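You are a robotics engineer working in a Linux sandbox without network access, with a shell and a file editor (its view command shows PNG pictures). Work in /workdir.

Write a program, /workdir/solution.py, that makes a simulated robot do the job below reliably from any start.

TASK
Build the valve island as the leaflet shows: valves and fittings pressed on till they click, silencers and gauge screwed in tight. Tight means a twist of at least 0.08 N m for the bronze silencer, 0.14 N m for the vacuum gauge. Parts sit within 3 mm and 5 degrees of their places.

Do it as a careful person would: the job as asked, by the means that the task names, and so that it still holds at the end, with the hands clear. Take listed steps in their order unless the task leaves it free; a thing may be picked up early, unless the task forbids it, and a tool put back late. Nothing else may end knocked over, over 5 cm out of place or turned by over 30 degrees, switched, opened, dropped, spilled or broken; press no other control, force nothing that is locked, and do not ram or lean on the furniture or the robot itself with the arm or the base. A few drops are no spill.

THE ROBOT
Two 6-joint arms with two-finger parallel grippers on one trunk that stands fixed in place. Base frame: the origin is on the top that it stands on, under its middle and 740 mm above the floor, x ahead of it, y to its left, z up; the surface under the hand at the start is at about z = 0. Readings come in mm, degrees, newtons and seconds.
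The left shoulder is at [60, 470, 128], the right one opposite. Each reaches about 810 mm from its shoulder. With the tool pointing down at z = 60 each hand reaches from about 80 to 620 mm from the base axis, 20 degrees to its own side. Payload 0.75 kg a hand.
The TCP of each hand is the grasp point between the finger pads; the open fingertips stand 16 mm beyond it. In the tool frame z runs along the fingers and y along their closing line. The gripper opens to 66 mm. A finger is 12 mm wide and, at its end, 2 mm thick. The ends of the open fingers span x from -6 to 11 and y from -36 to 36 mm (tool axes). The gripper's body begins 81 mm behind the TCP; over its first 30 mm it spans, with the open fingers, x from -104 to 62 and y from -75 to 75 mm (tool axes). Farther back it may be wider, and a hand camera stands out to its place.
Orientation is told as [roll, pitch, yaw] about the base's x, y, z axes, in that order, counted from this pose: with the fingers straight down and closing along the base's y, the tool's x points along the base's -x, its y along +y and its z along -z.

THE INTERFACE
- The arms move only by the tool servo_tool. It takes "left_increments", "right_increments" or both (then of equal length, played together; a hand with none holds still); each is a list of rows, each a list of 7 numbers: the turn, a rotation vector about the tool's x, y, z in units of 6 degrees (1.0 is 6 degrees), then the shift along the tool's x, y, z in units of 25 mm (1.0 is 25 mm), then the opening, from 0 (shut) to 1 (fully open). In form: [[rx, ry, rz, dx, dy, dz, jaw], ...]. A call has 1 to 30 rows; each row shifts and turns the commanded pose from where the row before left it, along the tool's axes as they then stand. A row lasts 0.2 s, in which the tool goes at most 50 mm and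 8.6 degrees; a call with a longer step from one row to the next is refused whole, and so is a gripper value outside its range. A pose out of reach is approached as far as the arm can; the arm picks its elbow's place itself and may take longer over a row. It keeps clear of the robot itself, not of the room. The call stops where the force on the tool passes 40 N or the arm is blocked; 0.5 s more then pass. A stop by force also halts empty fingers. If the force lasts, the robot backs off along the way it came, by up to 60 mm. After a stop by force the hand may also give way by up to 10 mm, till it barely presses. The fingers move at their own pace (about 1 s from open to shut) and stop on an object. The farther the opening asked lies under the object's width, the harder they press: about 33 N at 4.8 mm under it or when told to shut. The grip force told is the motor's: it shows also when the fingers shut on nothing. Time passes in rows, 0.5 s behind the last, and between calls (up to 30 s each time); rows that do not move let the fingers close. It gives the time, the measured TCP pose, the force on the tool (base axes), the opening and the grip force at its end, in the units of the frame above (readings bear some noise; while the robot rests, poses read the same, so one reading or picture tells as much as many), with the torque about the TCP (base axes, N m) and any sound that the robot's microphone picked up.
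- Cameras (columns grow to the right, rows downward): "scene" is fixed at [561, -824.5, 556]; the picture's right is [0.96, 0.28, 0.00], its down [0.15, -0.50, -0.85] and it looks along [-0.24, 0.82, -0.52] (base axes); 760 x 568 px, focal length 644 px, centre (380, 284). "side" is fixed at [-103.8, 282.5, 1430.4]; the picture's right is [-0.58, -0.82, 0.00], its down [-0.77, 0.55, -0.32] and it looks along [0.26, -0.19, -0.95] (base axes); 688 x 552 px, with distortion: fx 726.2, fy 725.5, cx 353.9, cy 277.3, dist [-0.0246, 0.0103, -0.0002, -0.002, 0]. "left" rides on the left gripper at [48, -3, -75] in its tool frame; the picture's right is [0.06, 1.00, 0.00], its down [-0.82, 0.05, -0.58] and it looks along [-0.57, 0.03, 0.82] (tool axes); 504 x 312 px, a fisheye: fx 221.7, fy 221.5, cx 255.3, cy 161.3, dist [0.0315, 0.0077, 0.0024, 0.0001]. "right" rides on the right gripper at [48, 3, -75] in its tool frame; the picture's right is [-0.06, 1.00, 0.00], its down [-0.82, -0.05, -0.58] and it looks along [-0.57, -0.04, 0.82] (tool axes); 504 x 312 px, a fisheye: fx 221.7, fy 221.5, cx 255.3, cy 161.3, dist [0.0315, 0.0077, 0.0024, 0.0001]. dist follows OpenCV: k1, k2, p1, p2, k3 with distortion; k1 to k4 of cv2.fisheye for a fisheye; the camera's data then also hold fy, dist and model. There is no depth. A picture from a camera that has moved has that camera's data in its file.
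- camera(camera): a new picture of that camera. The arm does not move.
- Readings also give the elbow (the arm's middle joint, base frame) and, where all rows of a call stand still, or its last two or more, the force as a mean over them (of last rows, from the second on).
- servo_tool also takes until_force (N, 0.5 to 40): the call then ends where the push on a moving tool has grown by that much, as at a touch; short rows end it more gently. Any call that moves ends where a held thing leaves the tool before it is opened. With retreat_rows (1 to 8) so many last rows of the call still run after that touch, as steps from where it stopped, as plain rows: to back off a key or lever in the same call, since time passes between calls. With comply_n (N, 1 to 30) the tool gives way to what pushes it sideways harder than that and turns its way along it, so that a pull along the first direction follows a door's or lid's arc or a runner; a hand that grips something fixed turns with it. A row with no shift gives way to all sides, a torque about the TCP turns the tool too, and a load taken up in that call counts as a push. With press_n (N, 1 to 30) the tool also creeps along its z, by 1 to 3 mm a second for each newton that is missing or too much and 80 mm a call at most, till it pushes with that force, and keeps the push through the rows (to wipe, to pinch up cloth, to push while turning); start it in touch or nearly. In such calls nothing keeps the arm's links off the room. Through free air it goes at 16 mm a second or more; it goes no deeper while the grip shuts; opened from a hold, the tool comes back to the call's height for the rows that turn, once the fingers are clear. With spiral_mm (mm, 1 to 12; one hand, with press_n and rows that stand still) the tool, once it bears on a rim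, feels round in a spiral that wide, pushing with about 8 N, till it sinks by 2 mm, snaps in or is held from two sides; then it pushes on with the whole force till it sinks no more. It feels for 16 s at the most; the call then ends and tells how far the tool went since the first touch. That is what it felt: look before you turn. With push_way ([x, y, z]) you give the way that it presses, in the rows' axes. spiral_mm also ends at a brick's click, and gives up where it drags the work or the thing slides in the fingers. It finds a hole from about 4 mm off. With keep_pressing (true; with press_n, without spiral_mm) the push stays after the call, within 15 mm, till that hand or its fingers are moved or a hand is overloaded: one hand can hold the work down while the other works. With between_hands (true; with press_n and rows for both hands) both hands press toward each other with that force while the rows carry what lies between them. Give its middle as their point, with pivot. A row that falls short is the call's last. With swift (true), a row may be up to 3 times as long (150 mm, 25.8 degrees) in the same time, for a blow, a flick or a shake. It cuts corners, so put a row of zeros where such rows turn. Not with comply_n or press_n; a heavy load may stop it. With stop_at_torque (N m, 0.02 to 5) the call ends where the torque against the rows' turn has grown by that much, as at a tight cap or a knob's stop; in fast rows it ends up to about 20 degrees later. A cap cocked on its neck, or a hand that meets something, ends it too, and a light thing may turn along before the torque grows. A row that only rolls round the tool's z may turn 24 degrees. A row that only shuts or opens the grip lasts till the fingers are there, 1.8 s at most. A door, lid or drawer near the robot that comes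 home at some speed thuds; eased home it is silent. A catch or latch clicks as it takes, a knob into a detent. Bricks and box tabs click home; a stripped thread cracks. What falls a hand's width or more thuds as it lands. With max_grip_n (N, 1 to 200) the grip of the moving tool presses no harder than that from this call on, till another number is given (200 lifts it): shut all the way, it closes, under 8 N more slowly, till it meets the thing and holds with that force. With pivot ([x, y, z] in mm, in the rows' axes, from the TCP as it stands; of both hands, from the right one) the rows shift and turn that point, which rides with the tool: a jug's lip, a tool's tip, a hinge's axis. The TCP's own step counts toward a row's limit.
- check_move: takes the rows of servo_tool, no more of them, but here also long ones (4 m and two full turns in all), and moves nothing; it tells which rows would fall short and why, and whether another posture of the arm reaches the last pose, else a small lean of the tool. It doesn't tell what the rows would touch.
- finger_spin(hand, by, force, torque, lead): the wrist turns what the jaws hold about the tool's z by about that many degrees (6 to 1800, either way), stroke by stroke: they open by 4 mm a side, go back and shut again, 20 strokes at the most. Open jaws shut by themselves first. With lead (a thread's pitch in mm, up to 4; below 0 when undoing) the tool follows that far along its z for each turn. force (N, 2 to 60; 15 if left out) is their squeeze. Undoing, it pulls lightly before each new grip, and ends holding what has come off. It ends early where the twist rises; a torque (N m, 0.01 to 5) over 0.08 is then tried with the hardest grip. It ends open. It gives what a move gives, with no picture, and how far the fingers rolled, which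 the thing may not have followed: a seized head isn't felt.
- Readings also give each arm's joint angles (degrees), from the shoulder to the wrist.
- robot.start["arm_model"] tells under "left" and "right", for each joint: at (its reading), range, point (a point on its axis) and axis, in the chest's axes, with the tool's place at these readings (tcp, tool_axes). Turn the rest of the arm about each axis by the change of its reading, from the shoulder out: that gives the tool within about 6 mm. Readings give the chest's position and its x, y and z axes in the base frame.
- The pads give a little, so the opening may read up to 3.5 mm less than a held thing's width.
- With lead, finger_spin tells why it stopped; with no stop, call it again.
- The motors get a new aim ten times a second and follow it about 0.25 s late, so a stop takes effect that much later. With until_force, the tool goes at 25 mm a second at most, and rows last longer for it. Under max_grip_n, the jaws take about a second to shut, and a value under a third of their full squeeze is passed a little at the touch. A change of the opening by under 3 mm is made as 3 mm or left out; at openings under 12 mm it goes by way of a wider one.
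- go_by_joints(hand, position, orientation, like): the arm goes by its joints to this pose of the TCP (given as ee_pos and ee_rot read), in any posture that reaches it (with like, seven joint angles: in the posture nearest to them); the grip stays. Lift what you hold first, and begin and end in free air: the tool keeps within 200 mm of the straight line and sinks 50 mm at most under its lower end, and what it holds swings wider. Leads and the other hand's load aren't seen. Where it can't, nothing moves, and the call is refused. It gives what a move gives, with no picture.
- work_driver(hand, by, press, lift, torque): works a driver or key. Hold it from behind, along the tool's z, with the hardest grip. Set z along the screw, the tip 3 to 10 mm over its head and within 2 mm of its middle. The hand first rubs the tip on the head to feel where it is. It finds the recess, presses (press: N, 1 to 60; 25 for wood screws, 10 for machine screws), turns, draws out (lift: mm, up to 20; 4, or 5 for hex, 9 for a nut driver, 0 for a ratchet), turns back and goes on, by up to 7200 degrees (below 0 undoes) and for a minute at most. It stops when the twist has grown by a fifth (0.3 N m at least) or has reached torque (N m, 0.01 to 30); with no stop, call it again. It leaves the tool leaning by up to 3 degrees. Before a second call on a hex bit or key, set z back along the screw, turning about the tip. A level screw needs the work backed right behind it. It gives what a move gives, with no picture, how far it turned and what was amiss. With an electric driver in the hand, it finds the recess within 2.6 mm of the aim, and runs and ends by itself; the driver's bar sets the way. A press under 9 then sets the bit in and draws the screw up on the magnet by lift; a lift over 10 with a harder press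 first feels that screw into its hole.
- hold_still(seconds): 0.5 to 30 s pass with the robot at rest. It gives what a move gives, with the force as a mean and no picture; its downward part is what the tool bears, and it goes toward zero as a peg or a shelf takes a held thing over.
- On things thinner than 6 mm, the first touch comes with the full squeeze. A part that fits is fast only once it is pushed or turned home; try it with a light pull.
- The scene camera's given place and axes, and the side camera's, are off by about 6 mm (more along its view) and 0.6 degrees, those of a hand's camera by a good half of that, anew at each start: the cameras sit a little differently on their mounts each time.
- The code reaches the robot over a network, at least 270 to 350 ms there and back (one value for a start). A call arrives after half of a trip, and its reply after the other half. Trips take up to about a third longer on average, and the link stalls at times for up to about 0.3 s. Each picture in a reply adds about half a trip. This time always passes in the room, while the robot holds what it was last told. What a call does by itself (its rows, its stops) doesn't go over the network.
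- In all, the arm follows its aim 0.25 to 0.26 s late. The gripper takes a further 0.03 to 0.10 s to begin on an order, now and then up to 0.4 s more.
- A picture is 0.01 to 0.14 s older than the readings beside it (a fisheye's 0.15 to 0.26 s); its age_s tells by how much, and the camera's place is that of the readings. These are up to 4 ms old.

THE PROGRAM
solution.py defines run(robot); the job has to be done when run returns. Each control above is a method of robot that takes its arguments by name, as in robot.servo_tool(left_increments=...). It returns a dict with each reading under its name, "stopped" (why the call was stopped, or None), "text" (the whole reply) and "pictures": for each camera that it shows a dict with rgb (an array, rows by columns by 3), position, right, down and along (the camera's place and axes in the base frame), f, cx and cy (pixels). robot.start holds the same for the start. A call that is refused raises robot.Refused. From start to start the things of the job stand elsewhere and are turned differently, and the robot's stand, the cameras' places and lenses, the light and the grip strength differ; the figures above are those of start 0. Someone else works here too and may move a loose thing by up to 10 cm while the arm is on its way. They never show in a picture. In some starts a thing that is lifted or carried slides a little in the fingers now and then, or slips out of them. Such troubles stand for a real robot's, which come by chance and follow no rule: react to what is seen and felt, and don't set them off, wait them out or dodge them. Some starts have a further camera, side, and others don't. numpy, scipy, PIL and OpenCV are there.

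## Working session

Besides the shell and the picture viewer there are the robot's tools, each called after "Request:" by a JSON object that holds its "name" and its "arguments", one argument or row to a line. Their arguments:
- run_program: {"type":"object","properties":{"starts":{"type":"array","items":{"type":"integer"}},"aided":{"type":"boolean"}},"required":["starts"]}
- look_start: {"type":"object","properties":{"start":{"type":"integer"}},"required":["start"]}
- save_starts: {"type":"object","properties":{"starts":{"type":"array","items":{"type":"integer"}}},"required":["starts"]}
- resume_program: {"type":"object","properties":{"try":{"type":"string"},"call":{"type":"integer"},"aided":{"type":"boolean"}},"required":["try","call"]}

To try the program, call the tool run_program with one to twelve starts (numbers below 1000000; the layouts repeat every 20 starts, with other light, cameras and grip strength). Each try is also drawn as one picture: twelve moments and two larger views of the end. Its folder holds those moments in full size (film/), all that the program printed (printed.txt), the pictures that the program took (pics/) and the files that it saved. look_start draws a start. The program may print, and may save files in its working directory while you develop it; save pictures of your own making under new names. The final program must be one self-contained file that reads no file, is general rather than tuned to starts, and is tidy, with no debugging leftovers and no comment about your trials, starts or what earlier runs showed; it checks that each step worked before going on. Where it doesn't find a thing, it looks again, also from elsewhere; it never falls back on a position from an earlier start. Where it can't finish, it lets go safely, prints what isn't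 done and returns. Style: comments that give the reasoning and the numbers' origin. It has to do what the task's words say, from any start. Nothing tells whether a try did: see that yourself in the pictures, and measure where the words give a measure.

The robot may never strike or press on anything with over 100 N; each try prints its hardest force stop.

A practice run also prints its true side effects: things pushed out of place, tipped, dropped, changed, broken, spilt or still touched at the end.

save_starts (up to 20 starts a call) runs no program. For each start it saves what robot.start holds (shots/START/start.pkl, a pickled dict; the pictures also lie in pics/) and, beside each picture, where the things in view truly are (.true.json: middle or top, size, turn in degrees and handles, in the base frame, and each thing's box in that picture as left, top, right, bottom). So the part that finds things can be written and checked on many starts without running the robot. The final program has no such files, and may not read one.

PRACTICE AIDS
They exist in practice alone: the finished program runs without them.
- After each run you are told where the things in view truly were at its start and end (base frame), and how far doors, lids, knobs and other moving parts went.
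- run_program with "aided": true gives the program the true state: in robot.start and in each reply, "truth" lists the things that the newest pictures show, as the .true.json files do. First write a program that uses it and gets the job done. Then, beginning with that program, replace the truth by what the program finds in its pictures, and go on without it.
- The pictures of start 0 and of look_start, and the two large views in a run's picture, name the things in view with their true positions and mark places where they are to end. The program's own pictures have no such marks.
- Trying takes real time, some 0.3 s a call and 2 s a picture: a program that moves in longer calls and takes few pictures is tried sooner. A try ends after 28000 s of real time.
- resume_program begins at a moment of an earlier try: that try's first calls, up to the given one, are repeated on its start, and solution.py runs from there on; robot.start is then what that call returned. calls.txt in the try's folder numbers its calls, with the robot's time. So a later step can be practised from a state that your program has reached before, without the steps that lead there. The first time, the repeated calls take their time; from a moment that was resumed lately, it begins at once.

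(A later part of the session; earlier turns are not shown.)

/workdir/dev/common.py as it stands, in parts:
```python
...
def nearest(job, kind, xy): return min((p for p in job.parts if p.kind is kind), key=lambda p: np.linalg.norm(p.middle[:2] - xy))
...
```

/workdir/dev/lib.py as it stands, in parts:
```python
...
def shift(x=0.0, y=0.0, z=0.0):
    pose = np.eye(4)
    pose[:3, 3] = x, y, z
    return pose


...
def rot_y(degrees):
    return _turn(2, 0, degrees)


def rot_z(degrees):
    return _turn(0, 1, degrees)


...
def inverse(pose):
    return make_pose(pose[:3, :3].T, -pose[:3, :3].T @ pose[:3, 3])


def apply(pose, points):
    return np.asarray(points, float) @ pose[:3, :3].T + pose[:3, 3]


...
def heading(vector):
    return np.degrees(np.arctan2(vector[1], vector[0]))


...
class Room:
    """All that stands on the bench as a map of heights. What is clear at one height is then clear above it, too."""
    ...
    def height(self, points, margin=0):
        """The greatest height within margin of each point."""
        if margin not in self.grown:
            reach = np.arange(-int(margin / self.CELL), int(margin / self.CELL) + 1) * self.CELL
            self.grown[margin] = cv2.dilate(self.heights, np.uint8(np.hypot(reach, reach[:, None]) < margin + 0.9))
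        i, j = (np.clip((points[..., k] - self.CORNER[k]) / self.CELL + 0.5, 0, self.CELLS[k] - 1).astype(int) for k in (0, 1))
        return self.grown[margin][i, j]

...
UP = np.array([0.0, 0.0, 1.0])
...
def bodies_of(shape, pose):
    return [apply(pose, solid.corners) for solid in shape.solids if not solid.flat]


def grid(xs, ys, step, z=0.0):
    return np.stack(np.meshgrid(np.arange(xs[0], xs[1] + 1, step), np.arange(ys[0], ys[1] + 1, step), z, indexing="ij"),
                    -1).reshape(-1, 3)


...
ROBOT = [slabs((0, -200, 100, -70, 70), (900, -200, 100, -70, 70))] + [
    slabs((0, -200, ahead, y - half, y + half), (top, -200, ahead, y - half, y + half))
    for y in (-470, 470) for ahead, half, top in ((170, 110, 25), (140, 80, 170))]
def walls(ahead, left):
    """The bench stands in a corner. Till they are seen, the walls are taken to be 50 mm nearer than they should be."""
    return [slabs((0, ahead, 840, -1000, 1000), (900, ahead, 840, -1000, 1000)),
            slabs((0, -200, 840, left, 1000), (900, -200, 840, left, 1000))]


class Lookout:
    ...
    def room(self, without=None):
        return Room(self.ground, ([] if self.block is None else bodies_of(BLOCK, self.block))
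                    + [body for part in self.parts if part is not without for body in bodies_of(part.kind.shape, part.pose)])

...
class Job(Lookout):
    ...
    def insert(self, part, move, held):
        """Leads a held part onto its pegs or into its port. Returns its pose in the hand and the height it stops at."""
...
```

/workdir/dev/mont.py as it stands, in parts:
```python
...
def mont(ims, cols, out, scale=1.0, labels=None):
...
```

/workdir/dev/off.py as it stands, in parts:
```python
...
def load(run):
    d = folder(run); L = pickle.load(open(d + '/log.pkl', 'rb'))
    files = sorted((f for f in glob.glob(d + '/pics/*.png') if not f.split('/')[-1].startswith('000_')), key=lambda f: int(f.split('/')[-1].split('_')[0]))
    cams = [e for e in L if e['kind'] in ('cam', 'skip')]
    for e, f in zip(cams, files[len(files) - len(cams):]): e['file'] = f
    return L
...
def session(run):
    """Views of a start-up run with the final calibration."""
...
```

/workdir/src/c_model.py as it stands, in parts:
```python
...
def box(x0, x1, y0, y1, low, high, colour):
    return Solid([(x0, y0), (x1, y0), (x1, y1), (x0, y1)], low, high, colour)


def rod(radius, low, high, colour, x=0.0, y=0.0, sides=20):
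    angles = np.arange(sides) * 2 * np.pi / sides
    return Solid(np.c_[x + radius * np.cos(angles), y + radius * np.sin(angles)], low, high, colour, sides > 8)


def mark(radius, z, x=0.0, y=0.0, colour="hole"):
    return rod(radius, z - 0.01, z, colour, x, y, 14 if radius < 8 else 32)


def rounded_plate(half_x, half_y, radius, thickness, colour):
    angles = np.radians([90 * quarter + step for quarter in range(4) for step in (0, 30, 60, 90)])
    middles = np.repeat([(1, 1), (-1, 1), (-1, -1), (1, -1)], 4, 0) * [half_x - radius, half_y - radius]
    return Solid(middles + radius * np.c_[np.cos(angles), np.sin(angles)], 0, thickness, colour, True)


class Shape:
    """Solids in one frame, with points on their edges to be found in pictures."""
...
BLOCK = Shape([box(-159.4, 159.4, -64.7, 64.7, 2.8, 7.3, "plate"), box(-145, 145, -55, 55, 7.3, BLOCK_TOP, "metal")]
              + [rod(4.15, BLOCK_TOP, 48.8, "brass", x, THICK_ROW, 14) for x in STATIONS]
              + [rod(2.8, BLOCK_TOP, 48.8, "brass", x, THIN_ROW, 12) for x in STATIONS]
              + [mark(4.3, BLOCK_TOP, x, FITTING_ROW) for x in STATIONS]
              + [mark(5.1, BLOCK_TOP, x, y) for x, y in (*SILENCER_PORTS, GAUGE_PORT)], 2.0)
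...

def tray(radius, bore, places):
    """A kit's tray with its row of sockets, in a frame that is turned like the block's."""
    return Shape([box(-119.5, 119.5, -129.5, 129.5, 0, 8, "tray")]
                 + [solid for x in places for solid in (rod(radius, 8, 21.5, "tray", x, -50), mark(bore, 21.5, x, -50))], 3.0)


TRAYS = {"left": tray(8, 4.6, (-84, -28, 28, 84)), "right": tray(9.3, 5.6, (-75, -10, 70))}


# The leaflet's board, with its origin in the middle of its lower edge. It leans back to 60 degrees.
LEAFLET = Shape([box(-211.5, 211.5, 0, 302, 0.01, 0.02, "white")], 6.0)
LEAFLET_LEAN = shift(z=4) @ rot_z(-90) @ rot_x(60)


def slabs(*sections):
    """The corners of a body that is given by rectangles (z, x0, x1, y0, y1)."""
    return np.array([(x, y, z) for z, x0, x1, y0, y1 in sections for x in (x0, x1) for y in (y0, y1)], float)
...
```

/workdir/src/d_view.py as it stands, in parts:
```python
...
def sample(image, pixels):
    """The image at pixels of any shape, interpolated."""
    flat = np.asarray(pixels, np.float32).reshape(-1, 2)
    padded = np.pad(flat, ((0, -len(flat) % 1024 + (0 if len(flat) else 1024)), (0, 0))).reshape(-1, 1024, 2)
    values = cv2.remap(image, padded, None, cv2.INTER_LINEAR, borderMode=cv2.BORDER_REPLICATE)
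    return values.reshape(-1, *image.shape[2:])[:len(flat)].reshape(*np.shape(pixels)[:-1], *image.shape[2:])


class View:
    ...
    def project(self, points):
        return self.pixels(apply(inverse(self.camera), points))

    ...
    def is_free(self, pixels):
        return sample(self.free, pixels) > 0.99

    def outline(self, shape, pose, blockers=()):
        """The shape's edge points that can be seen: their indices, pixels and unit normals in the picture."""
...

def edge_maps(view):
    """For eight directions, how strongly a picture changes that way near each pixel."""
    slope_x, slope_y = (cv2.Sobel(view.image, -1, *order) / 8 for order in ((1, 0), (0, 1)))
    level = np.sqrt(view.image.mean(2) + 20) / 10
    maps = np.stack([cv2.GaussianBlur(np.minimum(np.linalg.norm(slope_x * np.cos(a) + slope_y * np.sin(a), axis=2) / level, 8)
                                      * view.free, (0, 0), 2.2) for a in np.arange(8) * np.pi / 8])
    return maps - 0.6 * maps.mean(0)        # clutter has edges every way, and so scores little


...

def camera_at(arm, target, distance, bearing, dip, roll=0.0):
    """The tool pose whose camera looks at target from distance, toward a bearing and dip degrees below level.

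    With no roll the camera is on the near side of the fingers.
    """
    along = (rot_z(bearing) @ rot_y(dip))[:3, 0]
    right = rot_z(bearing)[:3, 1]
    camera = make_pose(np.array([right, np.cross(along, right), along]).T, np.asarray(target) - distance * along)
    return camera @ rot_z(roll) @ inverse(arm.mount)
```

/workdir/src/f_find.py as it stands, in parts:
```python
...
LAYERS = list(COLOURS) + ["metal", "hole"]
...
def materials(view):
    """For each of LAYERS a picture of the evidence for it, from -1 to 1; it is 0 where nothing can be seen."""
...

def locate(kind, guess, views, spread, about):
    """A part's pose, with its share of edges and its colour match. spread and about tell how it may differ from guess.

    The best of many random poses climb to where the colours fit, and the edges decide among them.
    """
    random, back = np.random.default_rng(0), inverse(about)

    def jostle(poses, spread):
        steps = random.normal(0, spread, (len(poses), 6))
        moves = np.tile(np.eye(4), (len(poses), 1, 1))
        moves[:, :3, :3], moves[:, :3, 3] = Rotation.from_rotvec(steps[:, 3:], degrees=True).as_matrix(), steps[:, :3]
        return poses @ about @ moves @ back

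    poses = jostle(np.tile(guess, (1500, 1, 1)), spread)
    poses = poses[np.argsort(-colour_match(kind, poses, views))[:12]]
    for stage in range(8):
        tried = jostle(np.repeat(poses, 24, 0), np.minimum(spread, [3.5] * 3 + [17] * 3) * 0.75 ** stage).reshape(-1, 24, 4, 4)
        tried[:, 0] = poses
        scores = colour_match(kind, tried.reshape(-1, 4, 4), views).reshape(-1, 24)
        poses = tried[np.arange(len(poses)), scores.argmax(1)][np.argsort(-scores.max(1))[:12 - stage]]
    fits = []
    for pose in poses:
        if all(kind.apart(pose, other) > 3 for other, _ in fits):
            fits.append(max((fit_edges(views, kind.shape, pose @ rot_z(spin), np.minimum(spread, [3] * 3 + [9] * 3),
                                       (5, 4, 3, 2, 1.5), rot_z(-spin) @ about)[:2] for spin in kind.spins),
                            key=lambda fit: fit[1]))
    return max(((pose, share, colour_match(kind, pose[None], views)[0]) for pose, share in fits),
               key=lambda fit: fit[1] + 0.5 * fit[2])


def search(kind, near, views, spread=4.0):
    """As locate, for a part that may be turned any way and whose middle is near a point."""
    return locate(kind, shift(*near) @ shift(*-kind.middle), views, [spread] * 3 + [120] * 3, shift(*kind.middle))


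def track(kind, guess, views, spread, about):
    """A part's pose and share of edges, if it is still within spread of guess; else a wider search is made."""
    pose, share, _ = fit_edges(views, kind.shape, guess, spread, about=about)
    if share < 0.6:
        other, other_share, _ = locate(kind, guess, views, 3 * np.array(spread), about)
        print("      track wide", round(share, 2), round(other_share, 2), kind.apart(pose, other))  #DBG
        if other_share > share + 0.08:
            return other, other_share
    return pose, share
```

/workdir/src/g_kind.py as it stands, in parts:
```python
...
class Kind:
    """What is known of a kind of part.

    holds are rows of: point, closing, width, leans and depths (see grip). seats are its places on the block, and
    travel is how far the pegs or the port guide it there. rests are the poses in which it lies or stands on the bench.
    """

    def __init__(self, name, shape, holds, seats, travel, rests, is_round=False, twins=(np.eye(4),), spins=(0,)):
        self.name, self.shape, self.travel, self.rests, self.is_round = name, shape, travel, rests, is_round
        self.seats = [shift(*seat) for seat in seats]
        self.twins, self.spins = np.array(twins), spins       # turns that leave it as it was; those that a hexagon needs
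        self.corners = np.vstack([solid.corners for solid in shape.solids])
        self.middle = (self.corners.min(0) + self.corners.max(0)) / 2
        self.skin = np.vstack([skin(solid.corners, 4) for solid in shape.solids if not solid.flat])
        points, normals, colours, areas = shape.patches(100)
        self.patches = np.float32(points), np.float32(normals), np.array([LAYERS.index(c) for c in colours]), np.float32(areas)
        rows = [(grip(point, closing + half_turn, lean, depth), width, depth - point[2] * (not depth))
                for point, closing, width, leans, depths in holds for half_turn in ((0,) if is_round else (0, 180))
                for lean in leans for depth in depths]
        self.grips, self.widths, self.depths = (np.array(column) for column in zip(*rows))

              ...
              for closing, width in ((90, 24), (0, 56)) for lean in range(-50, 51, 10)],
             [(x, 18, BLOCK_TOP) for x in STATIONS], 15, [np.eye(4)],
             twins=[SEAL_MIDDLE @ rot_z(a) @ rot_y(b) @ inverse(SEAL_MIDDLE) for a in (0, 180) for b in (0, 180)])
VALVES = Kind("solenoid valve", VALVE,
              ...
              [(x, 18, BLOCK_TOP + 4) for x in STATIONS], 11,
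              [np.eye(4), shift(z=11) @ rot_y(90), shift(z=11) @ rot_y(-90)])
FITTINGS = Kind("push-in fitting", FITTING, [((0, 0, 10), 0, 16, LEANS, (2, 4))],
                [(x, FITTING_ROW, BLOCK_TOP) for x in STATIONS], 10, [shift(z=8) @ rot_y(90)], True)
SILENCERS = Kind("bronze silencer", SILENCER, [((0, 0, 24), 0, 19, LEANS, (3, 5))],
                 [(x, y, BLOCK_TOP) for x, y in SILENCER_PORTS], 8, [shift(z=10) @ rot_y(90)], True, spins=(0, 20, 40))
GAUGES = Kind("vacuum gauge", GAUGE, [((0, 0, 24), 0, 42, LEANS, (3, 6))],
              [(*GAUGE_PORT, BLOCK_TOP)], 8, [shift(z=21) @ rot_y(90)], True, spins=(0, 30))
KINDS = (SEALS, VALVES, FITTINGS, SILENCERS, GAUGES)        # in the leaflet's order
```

View /workdir/tmp/a.png

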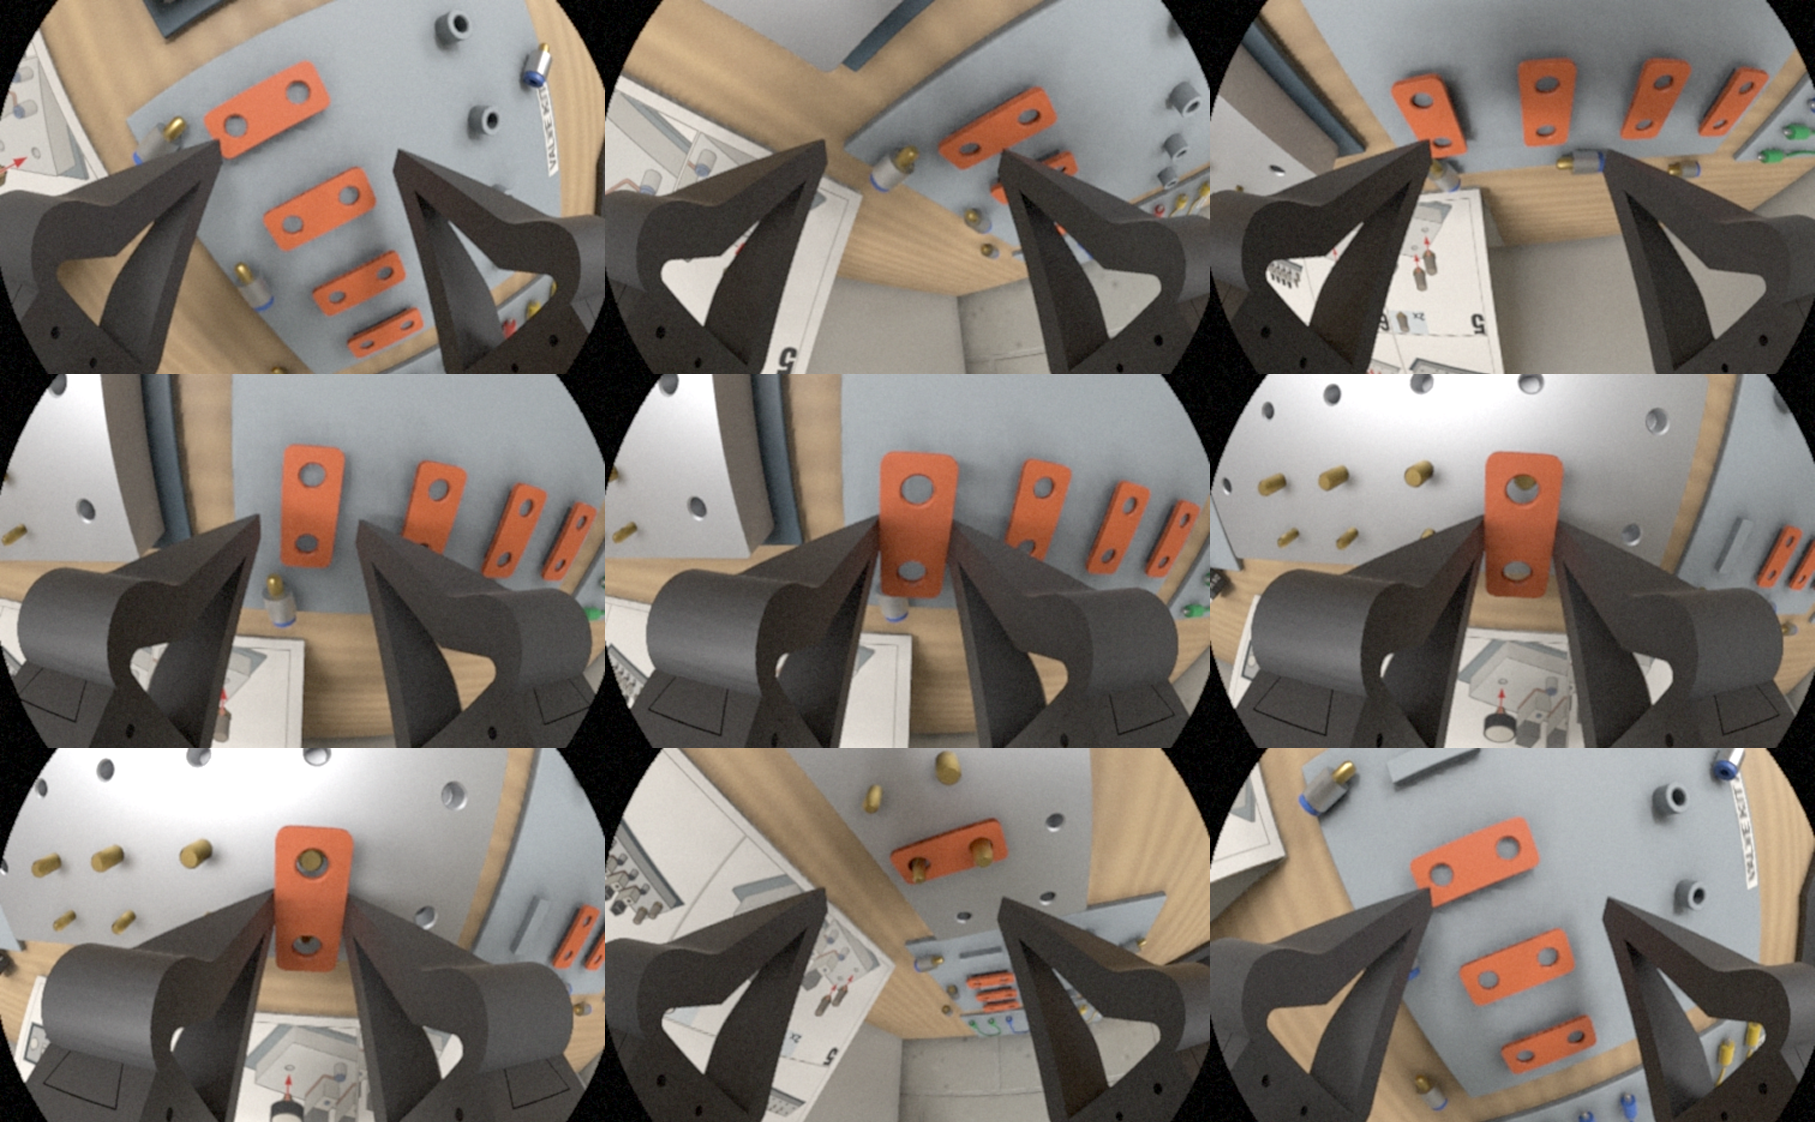

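```bash
cd /workdir; python3 - <<'E'
import re
p='src/c_model.py'; s=open(p).read()
old=s[s.index('def tray(radius'):s.index("# The leaflet's board")]
new='''def tray(radius, bore, places):
    """A kit's tray with its row of sockets, in a frame that is turned like the block's."""
    return Shape([box(-119.5, 119.5, -129.5, 129.5, 0, 8, "tray")]
                 + [solid for x in places for solid in (rod(radius, 8, 21.5, "tray", x, -50), mark(bore, 21.5, x, -50))], 3.0)


# What else stands on the bench, in a row with the block: the shape that shows, what stands on that (the bars under
# the seals, the cloth, the hoses), and about how far to the block's left it is to be sought.
FURNITURE = {
    "tote": (Shape([rounded_plate(105, 149.5, 8, 90, "tote")], 4.0), [box(-85, 85, -130, 130, 0, 115, "tote")], -580),
    "right tray": (tray(9.3, 5.6, (-75, -10, 70)), [], -315),
    "left tray": (tray(8, 4.6, (-84, -28, 28, 84)), [box(x - 5, x + 5, 35, 85, 8, 16, "tray") for x in (-84, -28, 28, 84)], 315),
    "hose tray": (Shape([box(-108, 108, -154.5, 154.5, 0, 7, "tray")], 4.0), [box(-100, 100, -140, 145, 0, 22, "tray")], 580),
}

'''
s=s.replace(old,new); open(p,'w').write(s)

p='src/d_view.py'; s=open(p).read()
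s=s[:s.index('\n\ndef camera_at')]
s=s.replace('''def edge_maps(view):''','''def best_views(views, shape, pose, count=8):
    """The pictures that show most of a shape's edges, and from nearest."""
    def worth(view):
        points = apply(pose, shape.points[view.outline(shape, pose)[0]])
        return (1 / ((points - view.camera[:3, 3]) ** 2).sum(1)).sum()

    return sorted(views, key=worth, reverse=True)[:count]


def edge_maps(view):''')
open(p,'w').write(s)

p='src/f_find.py'; s=open(p).read()
s=s.replace('''def locate(kind''','''def colour_votes(kinds, points, views):
    """For each kind and point, the share of its telltale colours round that point, on average over the steep views."""
    votes, total = np.zeros((len(kinds), len(points))), np.full(len(points), 0.3)
    for view in views:
        sights = points - view.camera[:3, 3]
        distance = np.linalg.norm(sights, axis=1)
        near = np.flatnonzero((distance < 340) & (sights[:, 2] < -0.6 * distance) & (sights @ view.camera[:3, 2] > 0))
        pixels = view.project(points[near])
        weight = (200 / distance[near]) ** 2 * view.is_free(pixels)
        if weight.any():
            total[near] += weight
            for row, kind in zip(votes, kinds):
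                colour = sum(np.float32(materials(view)[LAYERS.index(name)]) + view.free for name in kind.telltale) / 2
                blur = kind.blur * view.focal[0] / np.average(distance[near], weights=weight)
                row[near] += weight * sample(cv2.GaussianBlur(colour, (0, 0), blur), pixels)
    return votes / total


def locate(kind''')
open(p,'w').write(s)

p='src/g_kind.py'; s=open(p).read()
s=s.replace('''    travel is how far the pegs or the port guide it there. rests are the poses in which it lies or stands on the bench.
    """

    def __init__(self, name, shape, holds, seats, travel, rests, is_round=False, twins=(np.eye(4),), spins=(0,)):
        self.name, self.shape, self.travel, self.rests, self.is_round = name, shape, travel, rests, is_round
''','''    travel is how far the pegs or the port guide it there. rests are the poses in which it lies or stands on the bench.
    It is spotted by its telltale colours, which cover some blur mm round a point at the height heart on its z.
    """

    def __init__(self, name, shape, holds, seats, travel, rests, telltale, blur, heart,
                 is_round=False, twins=(np.eye(4),), spins=(0,)):
        self.name, self.shape, self.travel, self.rests, self.is_round = name, shape, travel, rests, is_round
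        self.telltale, self.blur, self.heart = telltale, blur, shift(z=heart)
''')
s=s.replace("15, [np.eye(4)],\n","15, [np.eye(4)], [\"seal\"], 12, 2,\n")
s=s.replace("shift(z=11) @ rot_y(-90)])","shift(z=11) @ rot_y(-90)], [\"white\", \"black\"], 14, 21)")
s=s.replace("10, [shift(z=8) @ rot_y(90)], True)","10, [shift(z=8) @ rot_y(90)], [\"blue\"], 4, 19, True)")
s=s.replace("8, [shift(z=10) @ rot_y(90)], True, spins=(0, 20, 40))","8, [shift(z=10) @ rot_y(90)],\n                 [\"bronze\", \"brass\"], 8, 18, True, spins=(0, 20, 40))")
s=s.replace("8, [shift(z=21) @ rot_y(90)], True, spins=(0, 30))","8, [shift(z=21) @ rot_y(90)], [\"white\", \"black\"], 12, 26, True, spins=(0, 30))")
open(p,'w').write(s)

p='src/f_find.py'; s=open(p).read()
old=s[s.index('def search(kind'):s.index('def track(')]
new='''def search(kind, near, views, spread=4.0):
    """As locate, for a part that may be turned any way and whose heart is near a point."""
    return locate(kind, shift(*near) @ inverse(kind.heart), views, [spread] * 3 + [120] * 3, kind.heart)


'''
s=s.replace(old,new); open(p,'w').write(s)
E
./build.sh dev/dbg.py; cat > tmp/t4.py <<'E'
import sys; sys.path.insert(0,'dev'); sys.path.insert(0,'tmp')
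from off import *
F=pickle.load(open('tmp/furn.pkl','rb'))
N={'L':'left tray','R':'right tray','tote':'tote','hose':'hose tray'}
def ground_of(run,block):
    L=load(run); cal=[e for e in L if e['kind']=='cal'][0]
    b=ROBOT+[cal['leaflet'],*walls(690,block[1,3]+610)]+bodies_of(BLOCK,block)
    for k,p in F[run].items():
        sh,ex,_=FURNITURE[N[k]]; p=shift(*p[:2,3])@rot_z(heading(p[:3,0])); b+=bodies_of(sh,p)+[apply(p,e.corners) for e in ex]
    return Room(0,b)
if __name__=='__main__':
  ims=[]
  for run in sys.argv[1:]:
    V,block,arms,truth=session(run); y0=block[1,3]; room=ground_of(run,block); t0=time.time()
    xs=np.arange(130,700,4.); ys=np.arange(y0-540,y0+540,4.)
    cells=grid((130,698),(y0-540,y0+538),4); floor=room.height(cells); low=cv2.erode(room.heights,np.ones((11,11)))
    floor=Room(low,[]).height(cells)
    pts=np.concatenate([cells+np.outer(floor+h,UP) for h in (6,12,22)])
    v=colour_votes(KINDS,pts,V).reshape(5,3,-1)*(room.height(cells)<30)
    v=v.max(1).reshape(5,len(np.arange(130,699,4)),-1); print(time.time()-t0,v.max((1,2)))
    for k,kind in enumerate(KINDS):
        im=np.dstack([np.clip(v[k]*255*(3 if kind is FITTINGS else 1),0,255).astype(np.uint8)]*3)
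        im=cv2.resize(im,None,fx=1.4,fy=1.4)
        for t in truth:
            if t['name']==kind.name: cv2.circle(im,(int((t['centre'][1]-y0+540)/4*1.4),int((t['centre'][0]-130)/4*1.4)),14,(0,255,0))
        ims.append(im[::-1,::-1].copy())
  mont(ims,5,'tmp/a.png')
E
python3 tmp/t4.py 013_start0 014_start22 015_start33 015_start37 015_start31 015_start39
```

```text
Traceback (most recent call last):
  File "/workdir/tmp/t4.py", line 14, in <module>
    V,block,arms,truth=session(run); y0=block[1,3]; room=ground_of(run,block); t0=time.time()
                                                         ~~~~~~~~~^^^^^^^^^^^
  File "/workdir/tmp/t4.py", line 7, in ground_of
    b=ROBOT+[cal['leaflet'],*walls(690,block[1,3]+610)]+bodies_of(BLOCK,block)
             ~~~^^^^^^^^^^^
KeyError: 'leaflet'
```

```bash
cd /workdir; sed -i "s/cal\['leaflet'\]/cal.get('leaflet',slabs((0,block[0,3]+130,840,block[1,3]-215,block[1,3]+215),(270,block[0,3]+280,840,block[1,3]-215,block[1,3]+215)))/" tmp/t4.py; python3 tmp/t4.py 013_start0 014_start22 015_start33 015_start37 015_start31 015_start39
```

```text
8.870401382446289 [0.63 0.81 0.59 0.69 0.85]
7.522313356399536 [0.63 0.76 0.7  0.68 0.79]
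7.570549249649048 [0.61 0.81 0.56 0.61 0.85]
7.500675201416016 [0.6  0.84 0.6  0.77 0.88]
8.667176961898804 [0.62 0.8  0.67 0.71 0.84]
8.764987468719482 [0.59 0.76 0.68 0.56 0.79]
```

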